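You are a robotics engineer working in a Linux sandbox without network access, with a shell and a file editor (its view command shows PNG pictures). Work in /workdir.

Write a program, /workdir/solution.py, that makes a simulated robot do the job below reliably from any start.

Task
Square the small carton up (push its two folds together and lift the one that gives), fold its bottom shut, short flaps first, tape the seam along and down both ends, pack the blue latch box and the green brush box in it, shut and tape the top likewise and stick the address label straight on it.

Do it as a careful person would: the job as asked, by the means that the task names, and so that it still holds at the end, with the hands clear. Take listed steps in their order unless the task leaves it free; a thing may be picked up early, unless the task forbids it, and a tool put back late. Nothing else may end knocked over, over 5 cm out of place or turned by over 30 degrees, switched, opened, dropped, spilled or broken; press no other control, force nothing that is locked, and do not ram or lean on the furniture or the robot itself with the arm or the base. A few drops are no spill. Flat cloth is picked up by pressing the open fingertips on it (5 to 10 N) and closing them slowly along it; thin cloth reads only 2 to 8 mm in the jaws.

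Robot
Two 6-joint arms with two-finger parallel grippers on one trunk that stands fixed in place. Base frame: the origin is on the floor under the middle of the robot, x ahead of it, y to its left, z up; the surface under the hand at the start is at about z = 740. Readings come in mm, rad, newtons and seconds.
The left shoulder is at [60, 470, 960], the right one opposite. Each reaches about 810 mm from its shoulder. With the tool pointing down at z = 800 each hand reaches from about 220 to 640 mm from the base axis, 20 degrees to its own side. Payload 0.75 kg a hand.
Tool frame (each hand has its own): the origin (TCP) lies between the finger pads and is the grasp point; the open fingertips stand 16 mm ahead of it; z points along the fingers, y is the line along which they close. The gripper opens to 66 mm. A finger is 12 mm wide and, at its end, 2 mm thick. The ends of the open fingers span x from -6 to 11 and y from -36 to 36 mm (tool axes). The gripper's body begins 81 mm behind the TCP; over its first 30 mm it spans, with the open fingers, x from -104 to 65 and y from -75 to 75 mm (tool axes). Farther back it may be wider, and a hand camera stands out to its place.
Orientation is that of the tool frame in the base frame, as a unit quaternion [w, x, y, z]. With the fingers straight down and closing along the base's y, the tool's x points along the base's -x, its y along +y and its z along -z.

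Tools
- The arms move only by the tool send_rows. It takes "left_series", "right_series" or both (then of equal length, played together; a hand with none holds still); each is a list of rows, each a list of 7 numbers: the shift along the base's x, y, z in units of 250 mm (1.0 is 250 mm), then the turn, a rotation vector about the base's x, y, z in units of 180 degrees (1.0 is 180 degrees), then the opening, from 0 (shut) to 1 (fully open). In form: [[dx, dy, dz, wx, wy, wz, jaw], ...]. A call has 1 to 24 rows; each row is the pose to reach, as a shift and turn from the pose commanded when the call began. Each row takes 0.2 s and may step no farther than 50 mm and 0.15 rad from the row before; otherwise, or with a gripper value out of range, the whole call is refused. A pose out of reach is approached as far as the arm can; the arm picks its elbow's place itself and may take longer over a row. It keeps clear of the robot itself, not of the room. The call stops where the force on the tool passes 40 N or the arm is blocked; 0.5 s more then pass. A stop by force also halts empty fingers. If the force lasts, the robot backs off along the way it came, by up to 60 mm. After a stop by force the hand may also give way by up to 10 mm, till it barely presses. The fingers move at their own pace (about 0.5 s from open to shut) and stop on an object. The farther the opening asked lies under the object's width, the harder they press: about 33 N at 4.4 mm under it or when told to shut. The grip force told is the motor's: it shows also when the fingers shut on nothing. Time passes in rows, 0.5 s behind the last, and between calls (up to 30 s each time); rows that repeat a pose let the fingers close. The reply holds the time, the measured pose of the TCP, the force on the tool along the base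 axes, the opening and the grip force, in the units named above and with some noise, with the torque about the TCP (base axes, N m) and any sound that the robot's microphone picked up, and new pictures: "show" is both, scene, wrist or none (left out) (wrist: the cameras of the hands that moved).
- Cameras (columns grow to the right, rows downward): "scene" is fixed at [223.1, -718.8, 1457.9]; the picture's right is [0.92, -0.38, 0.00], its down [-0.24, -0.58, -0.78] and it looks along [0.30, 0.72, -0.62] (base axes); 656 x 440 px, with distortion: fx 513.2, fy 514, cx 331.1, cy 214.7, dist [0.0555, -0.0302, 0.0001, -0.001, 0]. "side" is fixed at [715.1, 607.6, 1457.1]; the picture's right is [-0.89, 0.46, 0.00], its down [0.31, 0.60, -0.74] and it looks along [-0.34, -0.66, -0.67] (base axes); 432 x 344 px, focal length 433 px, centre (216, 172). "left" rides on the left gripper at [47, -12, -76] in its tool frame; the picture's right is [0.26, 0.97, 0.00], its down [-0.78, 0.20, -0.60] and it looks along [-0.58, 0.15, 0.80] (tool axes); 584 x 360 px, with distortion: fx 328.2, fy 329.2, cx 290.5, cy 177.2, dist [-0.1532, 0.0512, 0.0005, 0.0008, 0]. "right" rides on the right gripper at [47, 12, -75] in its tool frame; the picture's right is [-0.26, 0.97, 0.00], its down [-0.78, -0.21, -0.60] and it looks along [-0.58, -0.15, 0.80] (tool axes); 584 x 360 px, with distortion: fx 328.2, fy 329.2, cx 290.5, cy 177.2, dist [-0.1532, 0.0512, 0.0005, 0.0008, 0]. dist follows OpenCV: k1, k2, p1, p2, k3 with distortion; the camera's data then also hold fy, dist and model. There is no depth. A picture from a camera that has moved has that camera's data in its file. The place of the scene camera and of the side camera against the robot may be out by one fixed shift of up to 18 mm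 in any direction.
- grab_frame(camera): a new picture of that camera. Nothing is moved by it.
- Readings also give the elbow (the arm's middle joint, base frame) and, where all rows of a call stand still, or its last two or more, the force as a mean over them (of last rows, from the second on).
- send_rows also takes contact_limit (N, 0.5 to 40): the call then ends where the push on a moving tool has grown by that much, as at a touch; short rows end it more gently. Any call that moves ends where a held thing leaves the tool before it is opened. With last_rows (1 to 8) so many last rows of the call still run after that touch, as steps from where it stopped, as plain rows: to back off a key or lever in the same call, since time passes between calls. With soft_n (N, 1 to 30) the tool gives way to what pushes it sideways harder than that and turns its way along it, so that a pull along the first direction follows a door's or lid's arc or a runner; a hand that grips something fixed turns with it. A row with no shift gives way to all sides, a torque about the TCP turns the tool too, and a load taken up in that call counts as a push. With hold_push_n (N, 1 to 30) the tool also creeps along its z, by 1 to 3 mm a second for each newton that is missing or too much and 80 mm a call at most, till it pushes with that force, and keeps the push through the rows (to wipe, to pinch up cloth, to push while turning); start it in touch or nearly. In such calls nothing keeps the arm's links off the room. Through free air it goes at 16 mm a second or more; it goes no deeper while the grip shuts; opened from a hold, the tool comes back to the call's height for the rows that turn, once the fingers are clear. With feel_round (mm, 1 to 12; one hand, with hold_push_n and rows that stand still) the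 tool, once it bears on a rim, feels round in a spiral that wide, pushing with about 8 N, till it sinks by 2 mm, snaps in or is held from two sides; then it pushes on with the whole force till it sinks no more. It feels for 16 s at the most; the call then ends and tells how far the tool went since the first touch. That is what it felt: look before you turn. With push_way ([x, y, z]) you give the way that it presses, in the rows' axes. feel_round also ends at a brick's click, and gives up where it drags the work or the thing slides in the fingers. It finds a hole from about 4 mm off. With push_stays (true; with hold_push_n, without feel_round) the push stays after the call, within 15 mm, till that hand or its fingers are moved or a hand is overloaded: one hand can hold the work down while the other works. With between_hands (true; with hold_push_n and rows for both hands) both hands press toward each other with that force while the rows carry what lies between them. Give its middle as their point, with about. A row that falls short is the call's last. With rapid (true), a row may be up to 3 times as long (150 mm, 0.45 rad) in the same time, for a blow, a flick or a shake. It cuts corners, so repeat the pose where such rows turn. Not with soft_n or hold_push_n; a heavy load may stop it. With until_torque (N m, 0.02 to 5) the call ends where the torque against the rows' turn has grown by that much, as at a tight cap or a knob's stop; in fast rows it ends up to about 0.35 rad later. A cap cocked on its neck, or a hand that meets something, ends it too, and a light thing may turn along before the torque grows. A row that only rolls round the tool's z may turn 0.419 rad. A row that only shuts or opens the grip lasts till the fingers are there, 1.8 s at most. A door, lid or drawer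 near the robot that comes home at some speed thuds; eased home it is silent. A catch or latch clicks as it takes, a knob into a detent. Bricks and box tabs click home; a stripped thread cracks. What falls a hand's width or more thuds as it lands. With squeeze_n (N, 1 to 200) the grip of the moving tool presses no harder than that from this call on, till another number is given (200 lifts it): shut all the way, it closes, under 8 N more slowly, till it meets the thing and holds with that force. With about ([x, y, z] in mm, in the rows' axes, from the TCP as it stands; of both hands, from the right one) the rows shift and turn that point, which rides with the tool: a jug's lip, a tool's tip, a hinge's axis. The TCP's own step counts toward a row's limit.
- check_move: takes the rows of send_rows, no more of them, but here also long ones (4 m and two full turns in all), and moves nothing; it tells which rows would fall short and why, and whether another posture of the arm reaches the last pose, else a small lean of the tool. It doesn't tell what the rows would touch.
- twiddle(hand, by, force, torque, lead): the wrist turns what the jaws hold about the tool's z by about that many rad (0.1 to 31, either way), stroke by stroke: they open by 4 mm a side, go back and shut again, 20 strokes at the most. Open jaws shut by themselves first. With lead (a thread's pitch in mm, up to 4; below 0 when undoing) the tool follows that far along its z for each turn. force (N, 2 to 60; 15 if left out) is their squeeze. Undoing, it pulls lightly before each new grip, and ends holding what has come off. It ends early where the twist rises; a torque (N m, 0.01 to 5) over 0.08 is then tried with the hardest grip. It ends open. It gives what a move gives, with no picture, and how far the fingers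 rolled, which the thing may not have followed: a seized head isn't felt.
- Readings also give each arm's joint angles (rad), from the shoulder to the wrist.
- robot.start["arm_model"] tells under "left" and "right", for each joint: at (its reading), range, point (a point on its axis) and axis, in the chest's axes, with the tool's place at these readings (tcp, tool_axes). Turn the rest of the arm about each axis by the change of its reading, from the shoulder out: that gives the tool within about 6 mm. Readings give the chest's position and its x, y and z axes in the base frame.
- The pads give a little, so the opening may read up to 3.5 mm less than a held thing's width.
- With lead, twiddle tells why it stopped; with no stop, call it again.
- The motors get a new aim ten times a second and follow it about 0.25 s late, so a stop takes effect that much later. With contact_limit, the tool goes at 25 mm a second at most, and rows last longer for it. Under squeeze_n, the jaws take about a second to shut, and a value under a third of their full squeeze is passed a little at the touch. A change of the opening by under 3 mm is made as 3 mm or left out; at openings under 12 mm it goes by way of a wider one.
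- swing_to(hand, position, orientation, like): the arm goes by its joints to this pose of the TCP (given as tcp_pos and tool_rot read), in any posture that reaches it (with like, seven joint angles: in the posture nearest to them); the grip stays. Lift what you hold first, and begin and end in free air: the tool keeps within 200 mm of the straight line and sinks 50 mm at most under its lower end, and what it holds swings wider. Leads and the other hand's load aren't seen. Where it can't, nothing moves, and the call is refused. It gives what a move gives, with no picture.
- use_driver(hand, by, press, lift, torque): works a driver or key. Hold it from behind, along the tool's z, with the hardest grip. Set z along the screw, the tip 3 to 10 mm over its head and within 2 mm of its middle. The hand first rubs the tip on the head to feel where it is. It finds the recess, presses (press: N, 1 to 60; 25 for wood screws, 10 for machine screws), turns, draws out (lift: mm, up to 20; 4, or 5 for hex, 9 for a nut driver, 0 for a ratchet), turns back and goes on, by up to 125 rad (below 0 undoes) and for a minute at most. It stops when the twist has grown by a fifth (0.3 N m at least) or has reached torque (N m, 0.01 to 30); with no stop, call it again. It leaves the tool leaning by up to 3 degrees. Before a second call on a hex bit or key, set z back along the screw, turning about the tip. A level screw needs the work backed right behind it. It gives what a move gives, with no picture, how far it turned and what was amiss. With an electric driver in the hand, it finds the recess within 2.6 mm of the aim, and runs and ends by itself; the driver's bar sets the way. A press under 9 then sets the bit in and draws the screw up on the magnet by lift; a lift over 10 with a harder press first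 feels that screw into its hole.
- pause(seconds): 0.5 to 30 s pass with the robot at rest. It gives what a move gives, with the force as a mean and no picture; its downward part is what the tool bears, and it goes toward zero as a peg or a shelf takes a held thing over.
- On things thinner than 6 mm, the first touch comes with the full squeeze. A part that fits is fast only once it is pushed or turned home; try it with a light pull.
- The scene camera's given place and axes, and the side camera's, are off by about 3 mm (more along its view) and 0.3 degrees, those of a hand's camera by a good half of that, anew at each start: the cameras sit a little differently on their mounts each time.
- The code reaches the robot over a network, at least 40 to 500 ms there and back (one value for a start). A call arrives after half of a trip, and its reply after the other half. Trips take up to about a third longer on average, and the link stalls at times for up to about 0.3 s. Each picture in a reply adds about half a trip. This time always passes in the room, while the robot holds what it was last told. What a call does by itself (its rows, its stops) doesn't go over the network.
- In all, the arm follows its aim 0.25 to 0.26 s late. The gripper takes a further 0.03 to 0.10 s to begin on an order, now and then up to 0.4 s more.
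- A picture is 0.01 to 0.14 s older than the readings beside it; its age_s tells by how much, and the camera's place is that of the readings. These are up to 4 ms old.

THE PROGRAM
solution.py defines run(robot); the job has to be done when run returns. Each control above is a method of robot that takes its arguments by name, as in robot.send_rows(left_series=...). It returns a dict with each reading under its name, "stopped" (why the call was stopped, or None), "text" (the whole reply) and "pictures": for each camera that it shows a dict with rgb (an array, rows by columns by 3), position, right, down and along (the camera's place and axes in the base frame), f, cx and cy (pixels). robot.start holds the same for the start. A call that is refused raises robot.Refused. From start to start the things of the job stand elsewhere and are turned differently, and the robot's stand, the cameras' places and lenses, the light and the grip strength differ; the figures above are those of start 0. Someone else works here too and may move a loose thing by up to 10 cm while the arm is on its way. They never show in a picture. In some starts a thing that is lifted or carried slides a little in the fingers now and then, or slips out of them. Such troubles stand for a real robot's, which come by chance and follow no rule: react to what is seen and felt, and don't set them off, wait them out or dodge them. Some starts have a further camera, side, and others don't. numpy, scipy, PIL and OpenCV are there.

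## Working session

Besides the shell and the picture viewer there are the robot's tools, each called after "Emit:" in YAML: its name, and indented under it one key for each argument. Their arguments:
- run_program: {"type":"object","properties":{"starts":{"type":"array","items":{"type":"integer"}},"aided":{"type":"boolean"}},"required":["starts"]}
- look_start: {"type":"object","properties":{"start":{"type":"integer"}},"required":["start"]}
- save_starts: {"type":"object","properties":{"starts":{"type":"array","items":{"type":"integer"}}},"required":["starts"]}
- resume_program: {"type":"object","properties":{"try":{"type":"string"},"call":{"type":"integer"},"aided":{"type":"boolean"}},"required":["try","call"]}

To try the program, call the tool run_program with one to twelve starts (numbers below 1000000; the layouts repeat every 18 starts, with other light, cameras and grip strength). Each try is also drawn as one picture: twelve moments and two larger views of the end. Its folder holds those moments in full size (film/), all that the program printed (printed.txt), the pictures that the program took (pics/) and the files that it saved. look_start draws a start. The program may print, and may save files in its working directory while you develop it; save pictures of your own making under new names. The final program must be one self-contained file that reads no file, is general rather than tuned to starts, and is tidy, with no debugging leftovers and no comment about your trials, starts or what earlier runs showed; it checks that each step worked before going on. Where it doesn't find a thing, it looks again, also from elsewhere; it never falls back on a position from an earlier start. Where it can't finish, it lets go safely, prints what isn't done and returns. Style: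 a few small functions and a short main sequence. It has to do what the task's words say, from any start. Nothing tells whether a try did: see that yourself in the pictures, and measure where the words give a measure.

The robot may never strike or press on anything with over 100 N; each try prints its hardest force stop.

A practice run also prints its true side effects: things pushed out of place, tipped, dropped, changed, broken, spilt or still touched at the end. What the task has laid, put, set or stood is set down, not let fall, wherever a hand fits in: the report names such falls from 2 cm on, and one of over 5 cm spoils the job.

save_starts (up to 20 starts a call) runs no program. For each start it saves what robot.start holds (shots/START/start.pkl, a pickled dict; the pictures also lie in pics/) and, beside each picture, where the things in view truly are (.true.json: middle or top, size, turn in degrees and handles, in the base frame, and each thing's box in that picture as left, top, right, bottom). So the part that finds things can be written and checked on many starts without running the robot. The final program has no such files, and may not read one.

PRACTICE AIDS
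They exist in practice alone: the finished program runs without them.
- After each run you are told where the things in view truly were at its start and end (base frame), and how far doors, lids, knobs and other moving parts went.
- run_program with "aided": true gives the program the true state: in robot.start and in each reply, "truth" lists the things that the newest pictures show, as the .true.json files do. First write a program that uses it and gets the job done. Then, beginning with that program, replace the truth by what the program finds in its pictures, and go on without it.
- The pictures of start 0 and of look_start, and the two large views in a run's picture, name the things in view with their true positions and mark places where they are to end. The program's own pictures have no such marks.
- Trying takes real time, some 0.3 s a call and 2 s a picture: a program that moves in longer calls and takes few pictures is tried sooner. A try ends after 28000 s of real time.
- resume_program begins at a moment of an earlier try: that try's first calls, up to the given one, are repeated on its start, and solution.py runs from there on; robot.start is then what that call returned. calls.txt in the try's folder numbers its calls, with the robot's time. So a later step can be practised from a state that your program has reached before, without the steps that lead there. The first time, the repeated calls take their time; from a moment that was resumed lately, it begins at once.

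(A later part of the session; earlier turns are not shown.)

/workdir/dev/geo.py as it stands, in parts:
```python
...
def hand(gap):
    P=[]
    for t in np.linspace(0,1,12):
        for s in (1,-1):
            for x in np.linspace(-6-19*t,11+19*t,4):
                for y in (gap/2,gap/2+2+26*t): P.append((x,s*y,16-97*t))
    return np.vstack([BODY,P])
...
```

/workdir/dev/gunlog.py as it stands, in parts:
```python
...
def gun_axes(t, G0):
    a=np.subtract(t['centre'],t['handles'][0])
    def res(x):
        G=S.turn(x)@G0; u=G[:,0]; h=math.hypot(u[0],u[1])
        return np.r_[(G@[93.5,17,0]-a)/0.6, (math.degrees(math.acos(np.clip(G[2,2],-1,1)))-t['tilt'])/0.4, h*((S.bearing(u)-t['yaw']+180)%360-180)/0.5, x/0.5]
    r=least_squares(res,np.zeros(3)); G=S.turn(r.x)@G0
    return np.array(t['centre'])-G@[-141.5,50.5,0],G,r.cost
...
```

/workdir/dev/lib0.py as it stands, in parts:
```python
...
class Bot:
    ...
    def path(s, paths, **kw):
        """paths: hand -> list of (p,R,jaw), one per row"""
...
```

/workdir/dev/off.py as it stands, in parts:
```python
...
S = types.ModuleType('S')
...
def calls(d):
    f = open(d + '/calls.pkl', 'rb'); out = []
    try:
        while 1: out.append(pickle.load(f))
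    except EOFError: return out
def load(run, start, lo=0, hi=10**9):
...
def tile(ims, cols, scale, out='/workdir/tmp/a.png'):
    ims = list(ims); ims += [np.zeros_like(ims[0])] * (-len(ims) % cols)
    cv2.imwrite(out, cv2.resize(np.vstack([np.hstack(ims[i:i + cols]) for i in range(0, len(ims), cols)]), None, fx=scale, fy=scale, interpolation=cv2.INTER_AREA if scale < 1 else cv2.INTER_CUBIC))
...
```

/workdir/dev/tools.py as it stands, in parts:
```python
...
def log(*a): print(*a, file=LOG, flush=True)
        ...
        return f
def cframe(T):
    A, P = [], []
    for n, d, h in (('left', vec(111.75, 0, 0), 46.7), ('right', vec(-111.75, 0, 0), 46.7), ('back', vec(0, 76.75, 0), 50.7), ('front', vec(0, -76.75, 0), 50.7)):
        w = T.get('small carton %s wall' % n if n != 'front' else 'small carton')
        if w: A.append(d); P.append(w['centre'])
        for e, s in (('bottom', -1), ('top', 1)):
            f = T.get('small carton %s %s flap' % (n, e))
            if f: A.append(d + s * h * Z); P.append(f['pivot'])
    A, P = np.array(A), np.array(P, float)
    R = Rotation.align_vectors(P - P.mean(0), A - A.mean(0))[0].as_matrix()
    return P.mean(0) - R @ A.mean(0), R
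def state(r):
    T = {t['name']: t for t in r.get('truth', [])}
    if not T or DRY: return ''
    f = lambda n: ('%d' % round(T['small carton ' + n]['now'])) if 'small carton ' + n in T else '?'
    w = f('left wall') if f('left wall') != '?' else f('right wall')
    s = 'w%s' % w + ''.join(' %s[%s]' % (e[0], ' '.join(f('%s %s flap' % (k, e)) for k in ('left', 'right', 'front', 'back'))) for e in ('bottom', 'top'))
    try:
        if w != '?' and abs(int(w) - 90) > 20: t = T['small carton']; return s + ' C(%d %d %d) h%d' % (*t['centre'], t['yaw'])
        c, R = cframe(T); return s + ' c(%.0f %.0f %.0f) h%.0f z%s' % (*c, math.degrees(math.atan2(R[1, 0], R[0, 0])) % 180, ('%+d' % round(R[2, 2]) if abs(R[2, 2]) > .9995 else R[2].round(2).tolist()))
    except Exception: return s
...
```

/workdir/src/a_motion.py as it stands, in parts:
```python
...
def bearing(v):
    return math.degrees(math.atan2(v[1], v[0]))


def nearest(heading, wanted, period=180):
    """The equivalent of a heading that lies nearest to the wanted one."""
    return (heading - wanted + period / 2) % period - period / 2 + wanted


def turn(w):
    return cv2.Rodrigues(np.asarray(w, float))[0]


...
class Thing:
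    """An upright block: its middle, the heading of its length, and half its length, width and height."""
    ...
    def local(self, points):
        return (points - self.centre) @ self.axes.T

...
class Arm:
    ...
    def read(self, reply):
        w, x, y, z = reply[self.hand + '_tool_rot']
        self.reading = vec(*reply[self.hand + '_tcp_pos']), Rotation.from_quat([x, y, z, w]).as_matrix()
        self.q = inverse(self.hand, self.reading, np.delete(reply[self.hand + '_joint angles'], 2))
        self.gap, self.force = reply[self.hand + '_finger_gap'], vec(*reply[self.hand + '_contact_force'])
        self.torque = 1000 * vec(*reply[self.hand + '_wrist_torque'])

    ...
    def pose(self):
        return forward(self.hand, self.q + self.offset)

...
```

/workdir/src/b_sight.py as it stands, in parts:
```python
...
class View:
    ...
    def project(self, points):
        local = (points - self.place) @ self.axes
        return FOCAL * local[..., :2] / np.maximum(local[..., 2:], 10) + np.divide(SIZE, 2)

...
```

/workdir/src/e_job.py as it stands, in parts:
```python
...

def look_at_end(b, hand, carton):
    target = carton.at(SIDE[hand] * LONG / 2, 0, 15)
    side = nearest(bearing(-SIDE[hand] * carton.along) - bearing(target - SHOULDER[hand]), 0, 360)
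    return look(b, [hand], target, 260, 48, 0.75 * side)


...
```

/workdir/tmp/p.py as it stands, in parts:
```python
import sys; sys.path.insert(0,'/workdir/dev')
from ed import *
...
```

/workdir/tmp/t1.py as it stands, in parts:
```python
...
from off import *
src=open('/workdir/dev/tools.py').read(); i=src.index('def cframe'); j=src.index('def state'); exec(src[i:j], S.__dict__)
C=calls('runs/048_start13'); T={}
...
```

Emit:
resume_program:
  try: "051_start13"
  call: 269
  aided: true

```text
start 13: the program ran to its end; ended at 785 s after 9 calls; force stops 0; side effects: none; picture: runs/052_start13/film.png
truly, at the start (base frame, mm): small carton middle [445.0, -55.0, 742.0], turned -90.0 degrees; blue latch box middle [562.0, 100.0, 760.0], turned -76.0 degrees; small carton inside top [400.0, -55.0, 818.0], turned -90.0 degrees; green brush box middle [321.0, 248.0, 756.0], turned -106.0 degrees; address label middle [550.0, 220.0, 815.0], turned -90.0 degrees; label feeder middle [576.0, 220.0, 777.0], turned -90.0 degrees; small carton back bottom flap middle [356.0, -205.0, 751.0], turned to 0.0 degrees (shut 90.0, open 0.0); small carton front bottom flap middle [356.0, -55.0, 742.0], turned to 0.0 degrees (shut 90.0, open 0.0); small carton left bottom flap middle [360.0, -20.0, 748.0], turned to 0.0 degrees (shut 90.0, open 0.0); small carton left wall middle [445.0, -20.0, 748.0], turned to 2.0 degrees (shut 90.0, open 0.0); small carton back wall middle [445.0, -205.0, 751.0], turned to 178.0 degrees (shut 90.0, open 0.0); small carton left top flap middle [530.0, -20.0, 748.0], turned to 0.0 degrees (shut 90.0, open 0.0); small carton back top flap middle [534.0, -205.0, 751.0], turned to 0.0 degrees (shut 90.0, open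 0.0); small carton front top flap middle [534.0, -55.0, 742.0], turned to 0.0 degrees (shut 90.0, open 0.0)
truly, at the end (base frame, mm): small carton middle [426.0, -56.0, 866.0], turned 136.0 degrees; blue latch box middle [428.0, 310.0, 760.0], turned -59.0 degrees; small carton inside top [372.0, -111.0, 911.0], turned 136.0 degrees; green brush box middle [321.0, 248.0, 756.0], turned -106.0 degrees; address label middle [550.0, 220.0, 815.0], turned -90.0 degrees; yellow tape gun middle [389.0, -546.0, 769.0], turned 24.0 degrees; small carton left wall middle [451.0, -187.0, 866.0], turned to 87.6 degrees (shut 90.0, open 0.0); small carton left top flap middle [451.0, -187.0, 782.0], turned to 0.0 degrees (shut 90.0, open 0.0); small carton left bottom flap middle [425.0, -159.0, 909.0], turned to 96.0 degrees (shut 90.0, open 0.0); small carton back wall middle [315.0, -162.0, 866.0], turned to 92.4 degrees (shut 90.0, open 0.0); small carton back top flap middle [315.0, -162.0, 778.0], turned to 1.1 degrees (shut 90.0, open 0.0); small carton back bottom flap middle [341.0, -135.0, 917.0], turned to 90.3 degrees (shut 90.0, open 0.0); label feeder middle [576.0, 220.0, 777.0], turned -90.0 degrees; empty tape core middle [610.0, -860.0, 984.0], turned 90.0 degrees; small carton front bottom flap middle [399.0, -83.0, 917.0], turned to 90.5 degrees (shut 90.0, open 0.0); small carton right wall middle [290.0, -32.0, 866.0], turned to 87.6 degrees (shut 90.0, open 0.0)
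truly, parts that move: small carton back bottom flap turns from 90 (shut) to 0 (open) degrees: 0 at the start, -68 to 90.5 on the way, 90.3 at the end; small carton front bottom flap turns from 90 (shut) to 0 (open) degrees: 0 at the start, -66.8 to 90.5 on the way, 90.5 at the end; small carton left bottom flap turns from 90 (shut) to 0 (open) degrees: 0 at the start, 0 to 164.8 on the way, 96 at the end; small carton left wall turns from 90 (shut) to 0 (open) degrees: 2 at the start, 2 to 135 on the way, 87.6 at the end; small carton back wall turns from 90 (shut) to 0 (open) degrees: 178 at the start, 45 to 178 on the way, 92.4 at the end; small carton left top flap turns from 90 (shut) to 0 (open) degrees: 0 at the start, 0 to 0 on the way, 0 at the end; small carton back top flap turns from 90 (shut) to 0 (open) degrees: 0 at the start, -3.1 to 2.9 on the way, 1.1 at the end; small carton front top flap turns from 90 (shut) to 0 (open) degrees: 0 at the start, -0.5 to 1.6 on the way, 0.9 at the end
0 [413.0, -505.5, 944.1] 21.8 None [([456.0, -481.0, 904.0], 7.0, 42)]
1 [414.1, -506.2, 938.8] 22.4 None [([455.0, -482.0, 852.0], 8.0, 40)]
2 [415.3, -505.7, 938.6] 0.0 stopped in row 1 (right hand): the held thing left the tool; the commanded pose is now the measured one [([389.0, -546.0, 769.0], 24.0, 0)]
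3 [417.1, -506.3, 936.9] 0.0 None [([389.0, -546.0, 769.0], 24.0, 0)]
4 [416.8, -506.4, 929.5] 0.0 None [([389.0, -546.0, 769.0], 24.0, 0)]
5 [416.6, -506.5, 921.7] 0.0 None [([389.0, -546.0, 769.0], 24.0, 0)]
6 [416.5, -506.6, 913.7] 0.0 None [([389.0, -546.0, 769.0], 24.0, 0)]
7 [416.6, -506.5, 905.8] 0.0 None [([389.0, -546.0, 769.0], 24.0, 0)]
8 [416.7, -506.4, 898.1] 0.0 None [([389.0, -546.0, 769.0], 24.0, 0)]
```

```bash
cd /workdir
cat > tmp/t.py <<'EOF'
import sys; sys.path.insert(0,'/workdir/dev')
from off import *
src=open('/workdir/dev/tools.py').read(); i=src.index('def cframe'); j=src.index('def state'); import math; exec(src[i:j], S.__dict__)
import re
ims=[]
for rs in sys.argv[1:]:
    r,s=map(int,rs.split(':')); arms,V,T=load(r,s,200)
    for v in V:
        if 'look_at_end' in v.who:
            m = 7 if v.n<380 else 13
            c = S.Thing(**dict(pickle.load(open('/workdir/runs/%03d_start%d/mark_%d.pkl'%(r,s,m),'rb'))['found']['carton'],kind=None)); sg=S.SIDE[v.arm.hand]
            A,U=np.meshgrid(np.arange(-85,86,1.),np.arange(-45,115,1.))
            P=c.centre+(sg*(113.5+np.minimum(U,0)))[...,None]*c.along+(A*sg)[...,None]*c.across+(S.TOP-np.maximum(U,0))[...,None]*S.Z
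            px=v.project(P).astype(np.float32); im=cv2.remap(v.rgb,px[...,0],px[...,1],cv2.INTER_LINEAR)
            t=np.log(im[...,2]/im[...,1]); im=np.uint8(255*(im/im.max())**.6)[:,:,::-1].copy()
            for u in (45,95): im[u,:10]=(0,0,255)
            cv2.putText(im,'%d %s'%(s,v.arm.hand[0]),(60,150),0,.5,(255,255,255))
            ims.append(np.vstack([im,cv2.applyColorMap(np.uint8(np.clip((-t-.1)*255,0,255)),cv2.COLORMAP_TURBO)]))
tile(ims,6,1.3)
EOF
python3 tmp/t.py 51:0 51:5 51:8 51:17 50:17
```

```text
(no output)
```

View /workdir/tmp/a.png

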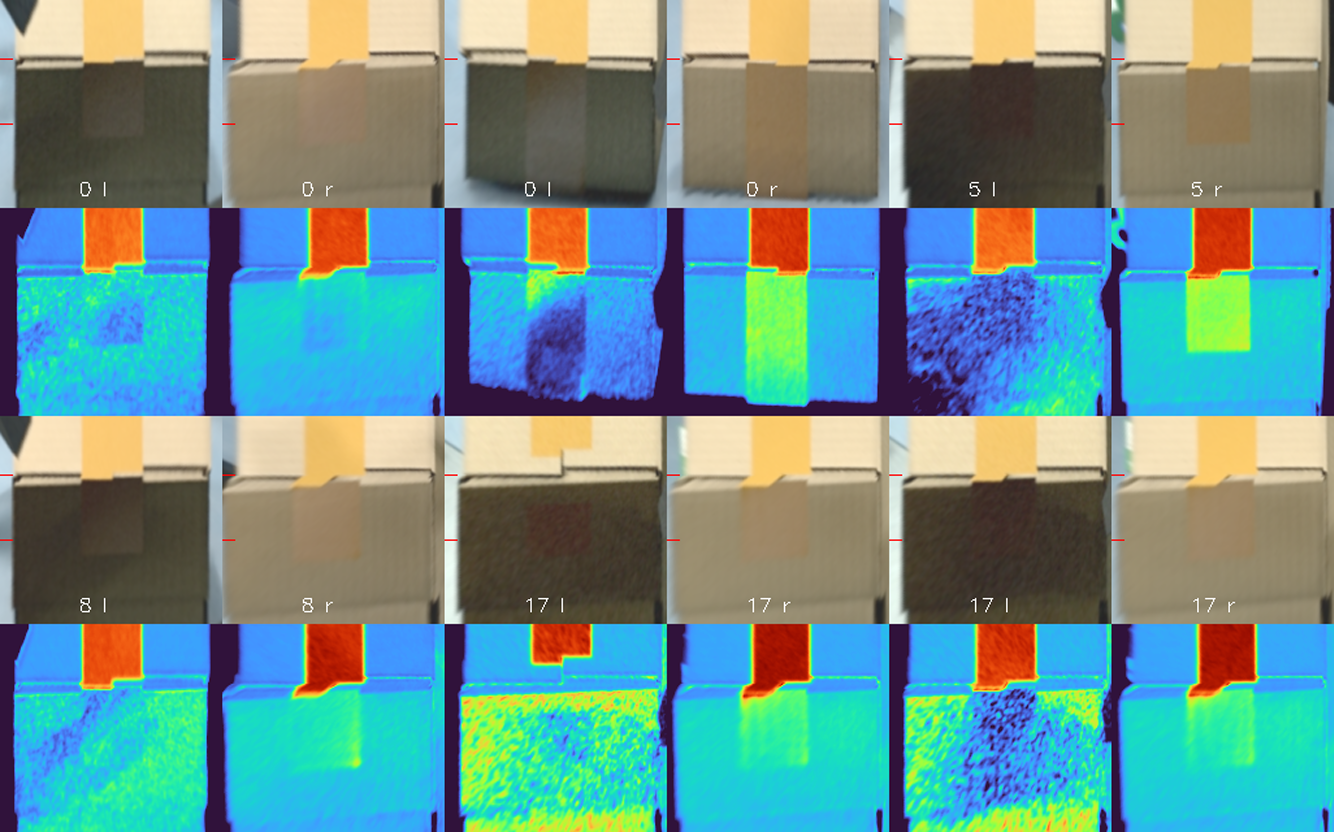

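```bash
cd /workdir && f() { python3 dev/gunlog.py $1 $2 $3 $4 | sed 's/send  *//; s/| in grip.*F\[/F[/; s/axle yaw.*F\[/F[/; s/pitch/p/' | cut -c1-100; }; echo 51/17; f 51 17 214 246; echo 51/0 top; f 51 0 460 495
```

```text
51/17
#218 roller(-150  -2  -55) p 110.1 F[ 2. -2. -6.] g21.7 
#219 roller(-127  -1  -64) p 108.0 F[-4. -1. -6.] g23.1 
#221 roller(-126  -3  -15) p 108.3 F[-9.  6. -1.] g23.1 : rip, rip
#222 roller( -99  -1   12) p 104.4 F[-7. 11.  2.] g21.7 
#223 roller( -84  -3   12) p 100.1 F[ 0.  2. -3.] g21.7 
#224 roller( -82  -2    9) p  98.3 F[ 1. -2.  0.] g21.7 : rip
#225 roller( -45  -3   10) p 100.8 F[ 1. -4. -0.] g21.7 : rip
#232 roller(  26   2    9) p  91.4 F[-1. -4.  1.] g21.7 : rip, rip
#233 roller(  61  -1    9) p  46.4 F[-3. -2. -3.] g22.8 : rip, rip
#234 roller(  90   1    9) p  30.6 F[4. 4. 1.] g22.4 : rip
#235 roller(  97   0   10) p  31.1 F[5. 6. 1.] g22.0 
#236 roller( 103  -0   10) p  31.1 F[5. 5. 1.] g22.0 
#237 roller( 111  -0   10) p  31.2 F[-7. -5. -5.] g22.0 
#238 roller( 126  -1   -3) p  34.8 F[-7. -7. -8.] g21.7 
#239 roller( 132  -0   -6) p  35.0 F[ 7.  8. -2.] g21.7 
#240 roller( 124  -1  -27) p  31.9 F[ 4.  1. -5.] g21.7 
#241 roller( 124  -2  -31) p  34.0 F[-0. -3. -7.] g23.4 : snap, rip
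#242 roller( 126  -3  -57) p  35.4 F[ 6. -1. -6.] g23.4 : rip
#243 roller( 125  -3  -53) p  38.4 F[ 1. -2. -6.] g23.8 
#244 roller( 126  -2  -50) p  49.8 F[ 4.  1. -6.] g23.4 : snap
#245 roller( 175   1  -52) p  53.6 F[-1. -2. -5.] g23.4 
51/0 top
#465 roller(-144 -10  -57) p 110.5 F[ 1. -1. -4.] g21.6 
#466 roller(-145 -11  -58) p 110.2 F[ 0. -2. -5.] g21.6 
#467 roller(-147  -5  -58) p 110.5 F[ 2. -0. -4.] g21.6 
#468 roller(-149  -6  -58) p 110.1 F[-1.  1. -5.] g21.6 
#469 roller(-126  -6  -59) p 108.4 F[-4. -2. -5.] g22.7 : rip, snap, rip
#471 roller(-125  -8  -16) p 108.4 F[-4. -1. -6.] g23.0 : snap, rip, rip
#472 roller(-100  -5   14) p 104.1 F[-5.  9. -3.] g21.6 
#473 roller( -86  -3   14) p  99.4 F[-0.  1. -4.] g22.0 
#474 roller( -80  -6   10) p  98.5 F[-1. -0.  5.] g21.6 : rip
#475 roller( -44  -5   11) p 100.6 F[ 2. -4. -1.] g21.6 : rip
#482 roller(  25  -4   10) p  91.3 F[-2.  3.  6.] g21.6 : rip, rip
#483 roller(  67  -3   10) p  48.7 F[-1.  1.  2.] g22.3 : rip, rip
#484 roller(  93  -5   10) p  31.3 F[ 0. -0. -3.] g22.3 : rip
#485 roller( 104  -6   10) p  33.3 F[-4. -3. -3.] g22.0 
#486 roller( 107  -5   11) p  32.0 F[9. 6. 2.] g22.0 : rip
#487 roller( 124  -5    1) p  35.3 F[ 6.  3. -1.] g21.6 
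#488 roller( 128  -7   -3) p  35.3 F[-8. -7. -8.] g21.6 
#489 roller( 126  -9  -37) p  33.3 F[11.  7. -5.] g22.0 
#490 roller( 126  -6  -31) p  34.8 F[13.  5. -3.] g22.7 : rip
#491 roller( 126  -5  -48) p  34.6 F[-9. -8. -4.] g22.7 
#492 roller( 126  -6  -48) p  37.3 F[-1. -3. -6.] g22.7 : rip
#493 roller( 128  -4  -47) p  49.4 F[-3. -5. -6.] g22.7 : snap
#494 roller( 179  -3  -51) p  53.7 F[ 6.  4. -3.] g22.7 
```

```bash
cd /workdir && cat > tmp/t.py <<'EOF'
import sys; sys.path.insert(0,'/workdir/dev')
from gunlog import *
for rs in sys.argv[1:]:
  run,start=map(int,rs.split(':')); d='/workdir/runs/%03d_start%d'%(run,start); C=calls(d); T={}; out=''
  arm=S.Arm('right',pickle.load(open('/workdir/shots/%d/start.pkl'%(start%18),'rb'))); first=True
  for n,k,r,x in C:
    T.update({t['name']:t for t in r.get('truth',[])})
    if not x or n!='send_rows' or not any(w[0] in ('draw_tape',) for w in x['who']): continue
    t=T['yellow tape gun']; arm.read(r); arm.offset=x['cal']['right'][0]; p,R=arm.pose; o,G,_=gun_axes(t,R@S.GRIP[1].T)
    c,Rc=S.cframe(T); cart=S.Thing(c,S.nearest(S.bearing(Rc[:,0]),135)); l=cart.local(o)-(0,0,S.TOP)
    axle=R@S.GRIP[1][2]; pt=-S.GRIP[0]@S.GRIP[1]
    m=cart.local(p+S.turn(S.GUN_FLEX*(arm.torque@axle)*axle)@R@pt)-(0,0,S.TOP); m0=cart.local(p+R@pt)-(0,0,S.TOP)
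    if l[0]<80: out+='\n' if l[0]<40 else ''; continue
    out+='(%d %d|%+d %+d|%+d)%s '%(l[0],l[2],m[0]-l[0],m[2]-l[2],m0[2]-l[2],'SNAP' if 'snap' in r['text'] else 'r' if 'rip' in r['text'].partition('heard')[2] else '')
  print(rs,out)
EOF
python3 tmp/t.py 50:17 51:17 51:0 51:5 51:8 51:13
```

```text
50:17 
(90 11|+10 -4|-5)r (99 10|+7 -1|-4)r (107 8|+6 +0|-2) (123 0|+5 +0|+3) (128 -4|+6 +0|+4) (125 -29|+5 +1|+7) (125 -33|+0 +8|+21)r (124 -52|+0 +7|+20)r 
51:17 
(90 8|+10 -4|-6)r (97 10|+9 -4|-5) (102 10|+9 -3|-4) (110 10|+10 -4|-4) (125 -2|+7 -1|+2) (131 -6|+6 +0|+3) (123 -27|+8 -1|+3) (124 -31|+0 +7|+18)SNAP (125 -56|-1 +9|+20)r 
51:0 
(96 9|+8 -2|-5)r (109 10|+5 +0|-2) (119 2|+8 -1|+0) (125 -8|+9 -2|+0) (125 -30|+11 -4|+3)r (125 -33|+5 +2|+17) (126 -53|+0 +7|+18)r 
(93 9|+14 -6|-7)r (104 9|+12 -3|-3) (107 10|+8 +0|-4)r (123 0|+10 -1|+0) (127 -3|+12 -3|+0) (126 -37|+12 -2|+4) (126 -30|+6 +3|+15)r (126 -48|+4 +5|+16) 
51:5 
(98 8|+7 -4|-5)r (104 10|+9 -4|-5) (115 7|+8 -4|-3) (125 -2|+6 -1|+1) (130 -2|+10 -4|+0) (124 -26|+8 -4|+1) (126 -29|+3 +1|+14)r (126 -48|+0 +4|+15)r 
51:8 
(89 10|+10 -6|-7)r (97 9|+9 -4|-4) (103 9|+4 +1|-3)r (111 9|+3 +1|-2) (126 -2|+6 +0|+2) (133 -3|+5 -1|+2) (125 -28|+5 +0|+4) (126 -31|-1 +5|+15)r (124 -52|-3 +7|+18)r 
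51:13 
(90 9|+7 -1|-2)r (97 9|+6 +0|-2) (105 10|+7 -1|-2) (114 7|+5 +1|+1)r (124 0|+6 +1|+4) (132 -3|+7 +1|+5) (125 -26|+7 +0|+7) (126 -27|+0 +9|+19)r (125 -50|+0 +10|+22)r 
```

```bash
cd /workdir; wc -l src/*.py; cat src/a_motion.py
```

```text
  427 src/a_motion.py
  244 src/b_sight.py
  155 src/c_look.py
  270 src/d_plan.py
  490 src/e_job.py
 1586 total
"""Squares a flat carton up, shuts and tapes its bottom, packs it, shuts and tapes its top and labels it."""
import collections
import itertools
import math

import cv2
import numpy as np
from scipy.ndimage import map_coordinates
from scipy.optimize import least_squares
from scipy.spatial.transform import Rotation

# Lengths are in mm, forces in N; headings, leans and bends are in degrees, joint angles in rad.
X, Y, Z = np.eye(3)
TABLE = 740.
HANDS = ('left', 'right')
SIDE, OTHER = {'left': 1, 'right': -1}, {'left': 'right', 'right': 'left'}
SHOULDER = {'left': np.array([60., 470., 960.]), 'right': np.array([60., -470., 960.])}
UPPER, CRANK, FORE, HAND, TIP, SPAN = 300., 60., 300., 199.7, 16., 66.
LOW = np.array([-3.05, -1.81, 0.04, -3.05, -1.83, -3.05])
HIGH = np.array([3.05, 1.22, 3.10, 3.05, 2.19, 3.05])
LAG = np.radians([0.16, 0.47, 0.36, 0.13, 0.17, 0.2])         # friction: how far an unloaded joint trails its command
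GIVE = np.radians([0.3, 0.26, 0.17, 0.7, 0.5, 3.3]) / 1000    # softness of the joints, per N mm


class Failed(Exception):
    """A step did not work."""


class Lost(Failed):
    """A thing has slipped out of a hand."""


def check(holds, trouble):
    if not holds:
        raise Failed(trouble)


# ---------------------------------------------------------------- geometry

def vec(*v):
    return np.array(v, float)


def unit(v):
    return np.asarray(v, float) / np.linalg.norm(v)


def flat(heading):
    return vec(math.cos(math.radians(heading)), math.sin(math.radians(heading)), 0)


def bearing(v):
    return math.degrees(math.atan2(v[1], v[0]))


def nearest(heading, wanted, period=180):
    """The equivalent of a heading that lies nearest to the wanted one."""
    return (heading - wanted + period / 2) % period - period / 2 + wanted


def turn(w):
    return cv2.Rodrigues(np.asarray(w, float))[0]


def rot(axis, degrees):
    return turn(unit(axis) * math.radians(degrees))


def rotvec(R):
    return Rotation.from_matrix(R).as_rotvec()


def ry(a):
    return np.array([[math.cos(a), 0, math.sin(a)], [0, 1, 0], [-math.sin(a), 0, math.cos(a)]])


def rz(a):
    return np.array([[math.cos(a), -math.sin(a), 0], [math.sin(a), math.cos(a), 0], [0, 0, 1]])


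def frame(z, y):
    """Axes with z along z and y as near to y as can be."""
    z = unit(z)
    y = unit(y - z * np.dot(y, z))
    return np.column_stack([np.cross(y, z), y, z])


def tilt(heading, lean, roll=0):
    """The tool pointing down, its fingers leaned toward a heading, rolled about itself."""
    return rz(math.radians(heading)) @ ry(math.radians(180 - lean)) @ rz(math.radians(roll))


def tip(point, R, local=TIP * Z):
    """The tool pose that puts the fingertips, or another point of the tool, at a point."""
    return point - R @ local, R


def moved(pose, by):
    return pose[0] + by, pose[1]


def swung(pose, point, R):
    return point + R @ (pose[0] - point), R @ pose[1]


def leaning(toward, lean, y):
    """The tool pointing down with its body leaned toward a direction, closing along y."""
    c, s, _ = flat(lean)
    return frame(-c * Z - s * toward, y)


def blend(a, b, t):
    return a[0] + t * (b[0] - a[0]), turn(t * rotvec(b[1] @ a[1].T)) @ a[1]


def steps(a, b, mm, rad):
    longest = max(np.linalg.norm(b[0] - a[0]) / mm, np.linalg.norm(rotvec(b[1] @ a[1].T)) / rad)
    return max(1, math.ceil(longest - 1e-6))


def grid(*ranges):
    return np.array(list(itertools.product(*ranges)), float)


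class Thing:
    """An upright block: its middle, the heading of its length, and half its length, width and height."""

    def __init__(self, centre, heading, half=(0, 0, 0), kind=None, angles=()):
        self.centre, self.heading, self.half, self.kind, self.angles = vec(*centre), heading, vec(*half), kind, vec(*angles)
        self.along, self.across = flat(heading), flat(heading - 90)
        self.axes = np.array([self.along, self.across, Z])
        self.place = vec(*centre[:2], heading)

    def to(self, place):
        """The same thing at another x, y and heading."""
        return Thing((*place[:2], self.centre[2]), place[2], self.half, self.kind, self.angles)

    def at(self, along, across=0., up=0.):
        return self.centre + vec(along, across, up) @ self.axes

    def local(self, points):
        return (points - self.centre) @ self.axes.T

    def block(self, centre, half):
        return Thing(self.at(*centre), self.heading, half)

    def points(self, n=2):
        return self.centre + grid(*(np.linspace(-h, h, k) for h, k in zip(self.half, (n, n, 2)))) @ self.axes

    def distance(self, points):
        out = np.abs(self.local(points)) - self.half
        return (np.linalg.norm(np.maximum(out, 0), axis=-1) + np.minimum(out.max(axis=-1), 0)).min()


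PLINTH = Thing((-130, 0, 730), 0, (300, 700, 100))
BODY = np.vstack([grid((-25, 25), range(-75, 76, 25), (-81, -111)), grid((-104, -78, -52), (-25, 25), (-81, -125)),
                  grid((40, 65), (-32, 0, 32), (-66, -105)), grid((-32, 32), (-32, 32), (-150, -190, -230))])


def hull(pose, gap):
    """Points on the outside of a hand."""
    fingers = [(x, side * (gap / 2 + 2 + 26 * t), TIP - 97 * t)
               for t in (0, .2, .4, .7) for x in (-6 - 19 * t, 11 + 19 * t) for side in (1, -1)]
    return pose[0] + np.vstack([fingers, BODY]) @ pose[1].T


# ---------------------------------------------------------------- the arms

def forward(hand, q):
    s = -SIDE[hand]
    waist = rz(s * q[0])
    fore = waist @ ry(q[1] + q[2])
    R = fore @ rz(s * q[3]) @ ry(q[4]) @ rz(s * q[5])
    return SHOULDER[hand] + waist @ ry(q[1]) @ vec(CRANK, 0, UPPER) + FORE * fore[:, 2] + HAND * R[:, 2], R


def inverse(hand, pose, near=None):
    """Joint angles for a pose, nearest to near or else in the usual posture; beyond reach the arm is stretched."""
    (p, R), s = pose, -SIDE[hand]
    w = p - HAND * R[:, 2] - SHOULDER[hand]
    upper, crank = math.hypot(UPPER, CRANK), math.atan2(CRANK, UPPER)
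    d = np.clip(np.linalg.norm(w), 100, upper + FORE - 1)
    bend = math.acos((d * d - upper ** 2 - FORE ** 2) / (2 * upper * FORE))
    lift = math.atan2(math.hypot(w[0], w[1]), w[2]) - math.atan2(FORE * math.sin(bend), upper + FORE * math.cos(bend))
    q = [s * math.atan2(w[1], w[0]), lift - crank, bend + crank]
    M = (rz(s * q[0]) @ ry(q[1] + q[2])).T @ R
    options = [vec(*q, s * math.atan2(k * M[1, 2], k * M[0, 2]), k * math.acos(np.clip(M[2, 2], -1, 1)),
                   s * math.atan2(k * M[2, 1], -k * M[2, 0])) for k in (1, -1)]
    if near is None:
        return options[0]
    return min((o + 2 * math.pi * np.round((near - o) / (2 * math.pi)) for o in options), key=lambda o: np.abs(o - near).sum())


def ease(hand, pose):
    """How far, in about mm, a pose lies from the end of the arm's reach, its joints' limits and a straight wrist."""
    q = inverse(hand, pose)
    reach = np.linalg.norm(pose[0] - HAND * pose[1][:, 2] - SHOULDER[hand])
    return min(603 - reach, reach - 185, 150 * (q - LOW).min(), 150 * (HIGH - q).min(), 150 * (q[4] - 0.25))


def droop(hand, q):
    """How far the arm's weight turns its joints from where they are told to be."""
    p, R = forward(hand, q)
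    return np.radians([0, 0.0027 * math.hypot(*(p - 100 * R[:, 2] - SHOULDER[hand])[:2]), 0.22, 0, 0, 0])


def give(hand, q, force, local):
    """How far the joints must be told past their angles for a point of the tool to exert a force."""
    if not force.any():
        return np.zeros(6)
    places = [p + R @ local for p, R in (forward(hand, q + d) for d in np.vstack([np.zeros(6), 1e-5 * np.eye(6)]))]
    return GIVE * ((np.array(places[1:]) - places[0]) @ force) / 1e-5


def paced(stops, pace):
    """Joint angles from the first stop through the others, in steps no longer than the pace."""
    return np.vstack([np.linspace(a, b, max(2, math.ceil(np.abs(b - a).max() / pace) + 1))[1:] for a, b in zip(stops, stops[1:])])


def axes_of(picture):
    return np.column_stack([picture[k] for k in ('right', 'down', 'along')])


class Arm:
    """One arm: what it reads (q), how far that is off (offset), where it is to be (aim) and what it was told."""

    def __init__(self, hand, start):
        self.hand, self.offset, self.jaw = hand, np.zeros(6), 1.
        self.drop()
        self.read(start)
        self.settle()
        (p, R), picture = self.reading, start['pictures'][hand]
        self.told = self.told[0], frame(-Z, R[:, 1])
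        self.lens, self.askew = (R.T @ (picture['position'] - p), R.T @ axes_of(picture)), np.zeros(6)

    def read(self, reply):
        w, x, y, z = reply[self.hand + '_tool_rot']
        self.reading = vec(*reply[self.hand + '_tcp_pos']), Rotation.from_quat([x, y, z, w]).as_matrix()
        self.q = inverse(self.hand, self.reading, np.delete(reply[self.hand + '_joint angles'], 2))
        self.gap, self.force = reply[self.hand + '_finger_gap'], vec(*reply[self.hand + '_contact_force'])
        self.torque = 1000 * vec(*reply[self.hand + '_wrist_torque'])

    def drop(self):
        """The hand is empty: it pushes with its fingertips and has no load to bear or to keep clear of things."""
        self.point, self.weight, self.mass, self.load = TIP * Z, 0., np.zeros(3), np.zeros((0, 3))

    def settle(self):
        """After a stop, the robot counts from where the arm is."""
        self.told = forward(self.hand, self.q - droop(self.hand, self.q))
        self.aim, self.sag, self.push = self.q + self.offset, np.zeros(6), np.zeros(3)

    @property
    def pose(self):
        return forward(self.hand, self.q + self.offset)

    @property
    def goal(self):
        return forward(self.hand, self.aim)

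    @property
    def miss(self):
        return self.pose[0] - self.goal[0]

    def where(self, local=TIP * Z):
        p, R = self.pose
        return p + R @ local

    def commands(self, joints, push):
        """Poses to command for a run of true joint angles, leading each joint by its friction and its load."""
        poses, play, last = [], np.zeros(6), self.aim
        for q, force in zip(joints, np.linspace(self.push, push, len(joints) + 1)[1:]):
            play, last = np.clip(play + (q - last) / math.radians(0.15), -1, 1), q
            rest = q - self.offset + self.sag - droop(self.hand, q)
            rest += give(self.hand, q, force, self.point) + give(self.hand, q, self.weight * Z, self.mass)
            poses.append(forward(self.hand, rest + (LAG + 0.55 * droop(self.hand, q)) * play))
        self.push = push
        return poses + 2 * poses[-1:] + [forward(self.hand, rest)]


class Body:
    """Both arms, moved by true poses among the things on the table."""

    def __init__(self, robot):
        self.robot, self.heard = robot, ''
        self.arm = {h: Arm(h, robot.start) for h in HANDS}
        self.left, self.right = self.arm['left'], self.arm['right']
        self.things, self.found = {'plinth': PLINTH}, {}

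    def take(self, reply):
        self.heard += reply['text'].partition('heard')[2].partition('\n')[0]
        for arm in self.arm.values():
            arm.read(reply)
        return reply['stopped']

    def wait(self, seconds):
        self.take(self.robot.pause(seconds=seconds))

    def grip(self, hand, jaw, **squeeze):
        self.arm[hand].jaw = jaw
        if self.take(self.robot.send_rows(**{hand + '_series': [[0] * 6 + [jaw]] * 4}, **squeeze)):
            self.arm[hand].settle()
        return self.arm[hand].gap

    def take_up(self, hand, name):
        """A thing passes from among the obstacles into a hand."""
        p, R = self.arm[hand].goal
        self.arm[hand].load = (self.things.pop(name).points(3) - p) @ R

    def release(self, hand, jaw):
        self.arm[hand].drop()
        self.grip(hand, jaw)

    def send(self, joints, jaws, push):
        """Runs the arms through lists of joint angles, one a row. False if the robot stopped them."""
        arms = [self.arm[h] for h in joints]
        poses = {a: [a.told] + a.commands(joints[a.hand], push[a.hand]) for a in arms}
        rows = {a: [] for a in arms}
        for i in range(1, len(poses[arms[0]])):
            n = max(steps(p[i - 1], p[i], 48, 0.145) for p in poses.values())
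            for a in arms:
                rows[a] += [blend(poses[a][i - 1], poses[a][i], k / n) for k in range(1, n + 1)]
        count = len(rows[arms[0]])
        opening = {a: np.interp(range(count), [-1, count - 4], [a.jaw, jaws[a.hand]]) for a in arms}
        for chunk in np.array_split(np.arange(count), math.ceil(count / 24)):
            series = {a.hand + '_series': [[*(rows[a][i][0] - a.told[0]) / 250, *rotvec(rows[a][i][1] @ a.told[1].T) / math.pi,
                                            opening[a][i]] for i in chunk] for a in arms}
            stopped = self.take(self.robot.send_rows(**{k: np.array(v).tolist() for k, v in series.items()}))
            for a in arms:
                a.told, a.jaw = rows[a][chunk[-1]], float(opening[a][chunk[-1]])
                if stopped:
                    a.settle()
            for a in arms:
                if len(a.load) and f'({a.hand} hand): the held thing left' in (stopped or ''):
                    a.drop()
                    raise Lost(f'the {a.hand} hand has lost what it held')
            if stopped:
                return False
        for a in arms:
            a.aim = joints[a.hand][-1]
        return True

    def play(self, joints, jaws=None, push=None):
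        """As send, but no joint goes too fast, and after a stop the arms go on more slowly."""
        jaws = {h: self.arm[h].jaw for h in joints} | (jaws or {})
        push = {h: self.arm[h].push for h in joints} | (push or {})
        path = np.hstack([np.array(q) for q in joints.values()])
        for pace in (0.12, 0.04, 0.02):
            here = np.hstack([self.arm[h].aim for h in joints])
            path = paced([here, *path], pace)
            if self.send(dict(zip(joints, np.hsplit(path, len(joints)))), jaws, push):
                return
            here = np.hstack([self.arm[h].aim for h in joints])
            path = path[np.abs(path - here).sum(axis=1).argmin():]
        raise Failed('an arm is blocked')

    def move(self, ways, speed=30, jaws=None, push=None):
        """Takes each hand straight from pose to pose of its list, both in step; speed is in mm a row."""
        ways = {h: [self.arm[h].goal] + (w if isinstance(w, list) else [w]) for h, w in ways.items()}
        joints = {h: [self.arm[h].aim] for h in ways}
        for i in range(1, min(map(len, ways.values()))):
            n = max(steps(w[i - 1], w[i], speed, min(0.12, speed / 120)) for w in ways.values())
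            for h, w in ways.items():
                for k in range(1, n + 1):
                    joints[h].append(np.clip(inverse(h, blend(w[i - 1], w[i], k / n), joints[h][-1]), LOW, HIGH))
        self.play({h: q[1:] for h, q in joints.items()}, jaws, push)

    def shift(self, by, speed=20, jaws=None, push=None):
        self.move({h: moved(self.arm[h].goal, d) for h, d in by.items()}, speed, jaws, push)

    def clearance(self, points, ignore=()):
        return min(thing.distance(points) for name, thing in self.things.items() if name not in ignore)

    def room(self, hand, pose, gap=SPAN, ignore=()):
        """The least margin, in mm, of a hand at a pose: to its arm's limits, to the table and to the things."""
        points = hull(pose, gap)
        return min(ease(hand, pose), points[16:, 2].min() - TABLE + 10, self.clearance(points, ignore))

    def route(self, hand, pose):
        """Joint angles from where the arm is to a pose, going over the things as low as is safe."""
        def points(q):
            p, R = forward(hand, q)
            return np.vstack([hull((p, R), SPAN), p + self.arm[hand].load @ R.T])

        def lifted(q, level):
            return inverse(hand, moved(forward(hand, q), max(0, level - points(q)[:, 2].min()) * Z), q)

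        def margin(path):
            return min(min(self.clearance(p), p[:, 2].min() - TABLE) for p in map(points, path))

        ends, paths = [self.arm[hand].aim, np.clip(inverse(hand, pose), LOW, HIGH)], []
        for level in (0, 850, 900, 950, 1000, 1040, 1080):
            stops = [ends[0], lifted(ends[0], level), lifted(ends[1], level), ends[1]]
            paths.append(paced(stops[:1] + stops, 0.06 if len(self.arm[hand].load) else 0.11))
            if margin(paths[-1]) > min(25, margin(ends) - 2):
                return paths[-1]
        return max(paths, key=margin)

    def travel(self, goals, jaws=None):
        """Takes hands through free air to poses, by their joints."""
        for hand in goals:
            self.arm[hand].sag *= 0.5
        for _ in range(3):
            paths = {h: self.route(h, pose) for h, pose in goals.items()}
            times = np.linspace(0, 1, max(map(len, paths.values())))[1:]
            joints = {h: np.column_stack([np.interp(times, np.linspace(0, 1, len(p)), q) for q in p.T]) for h, p in paths.items()}
            self.play(joints, jaws, {h: np.zeros(3) for h in goals})
            astray = [self.arm[h] for h in goals if np.abs(self.arm[h].q + self.arm[h].offset - self.arm[h].aim).max() > 0.12]
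            if not astray:
                return
            for arm in astray:
                arm.settle()
        raise Failed('an arm does not get where it is sent')

    def trim(self, *hands):
        """In free air: brings the hands onto their goals; what a second attempt leaves is learned as sag."""
        for gain in (0, 0.6, 0.6):
            off = [self.arm[h] for h in hands if np.linalg.norm(self.arm[h].miss) > 2]
            if not off:
                return
            aims = {arm.hand: arm.aim[None] for arm in off}
            for arm in off:
                arm.sag = np.clip(arm.sag + gain * (arm.aim - arm.q - arm.offset), -0.03, 0.03)
                arm.aim = arm.q + arm.offset
            self.play(aims)

    def home(self, *hands):
        self.travel({h: tip(vec(310, 370 * SIDE[h], 1000), tilt(-25 * SIDE[h], 10)) for h in hands}, {h: 1 for h in hands})
```

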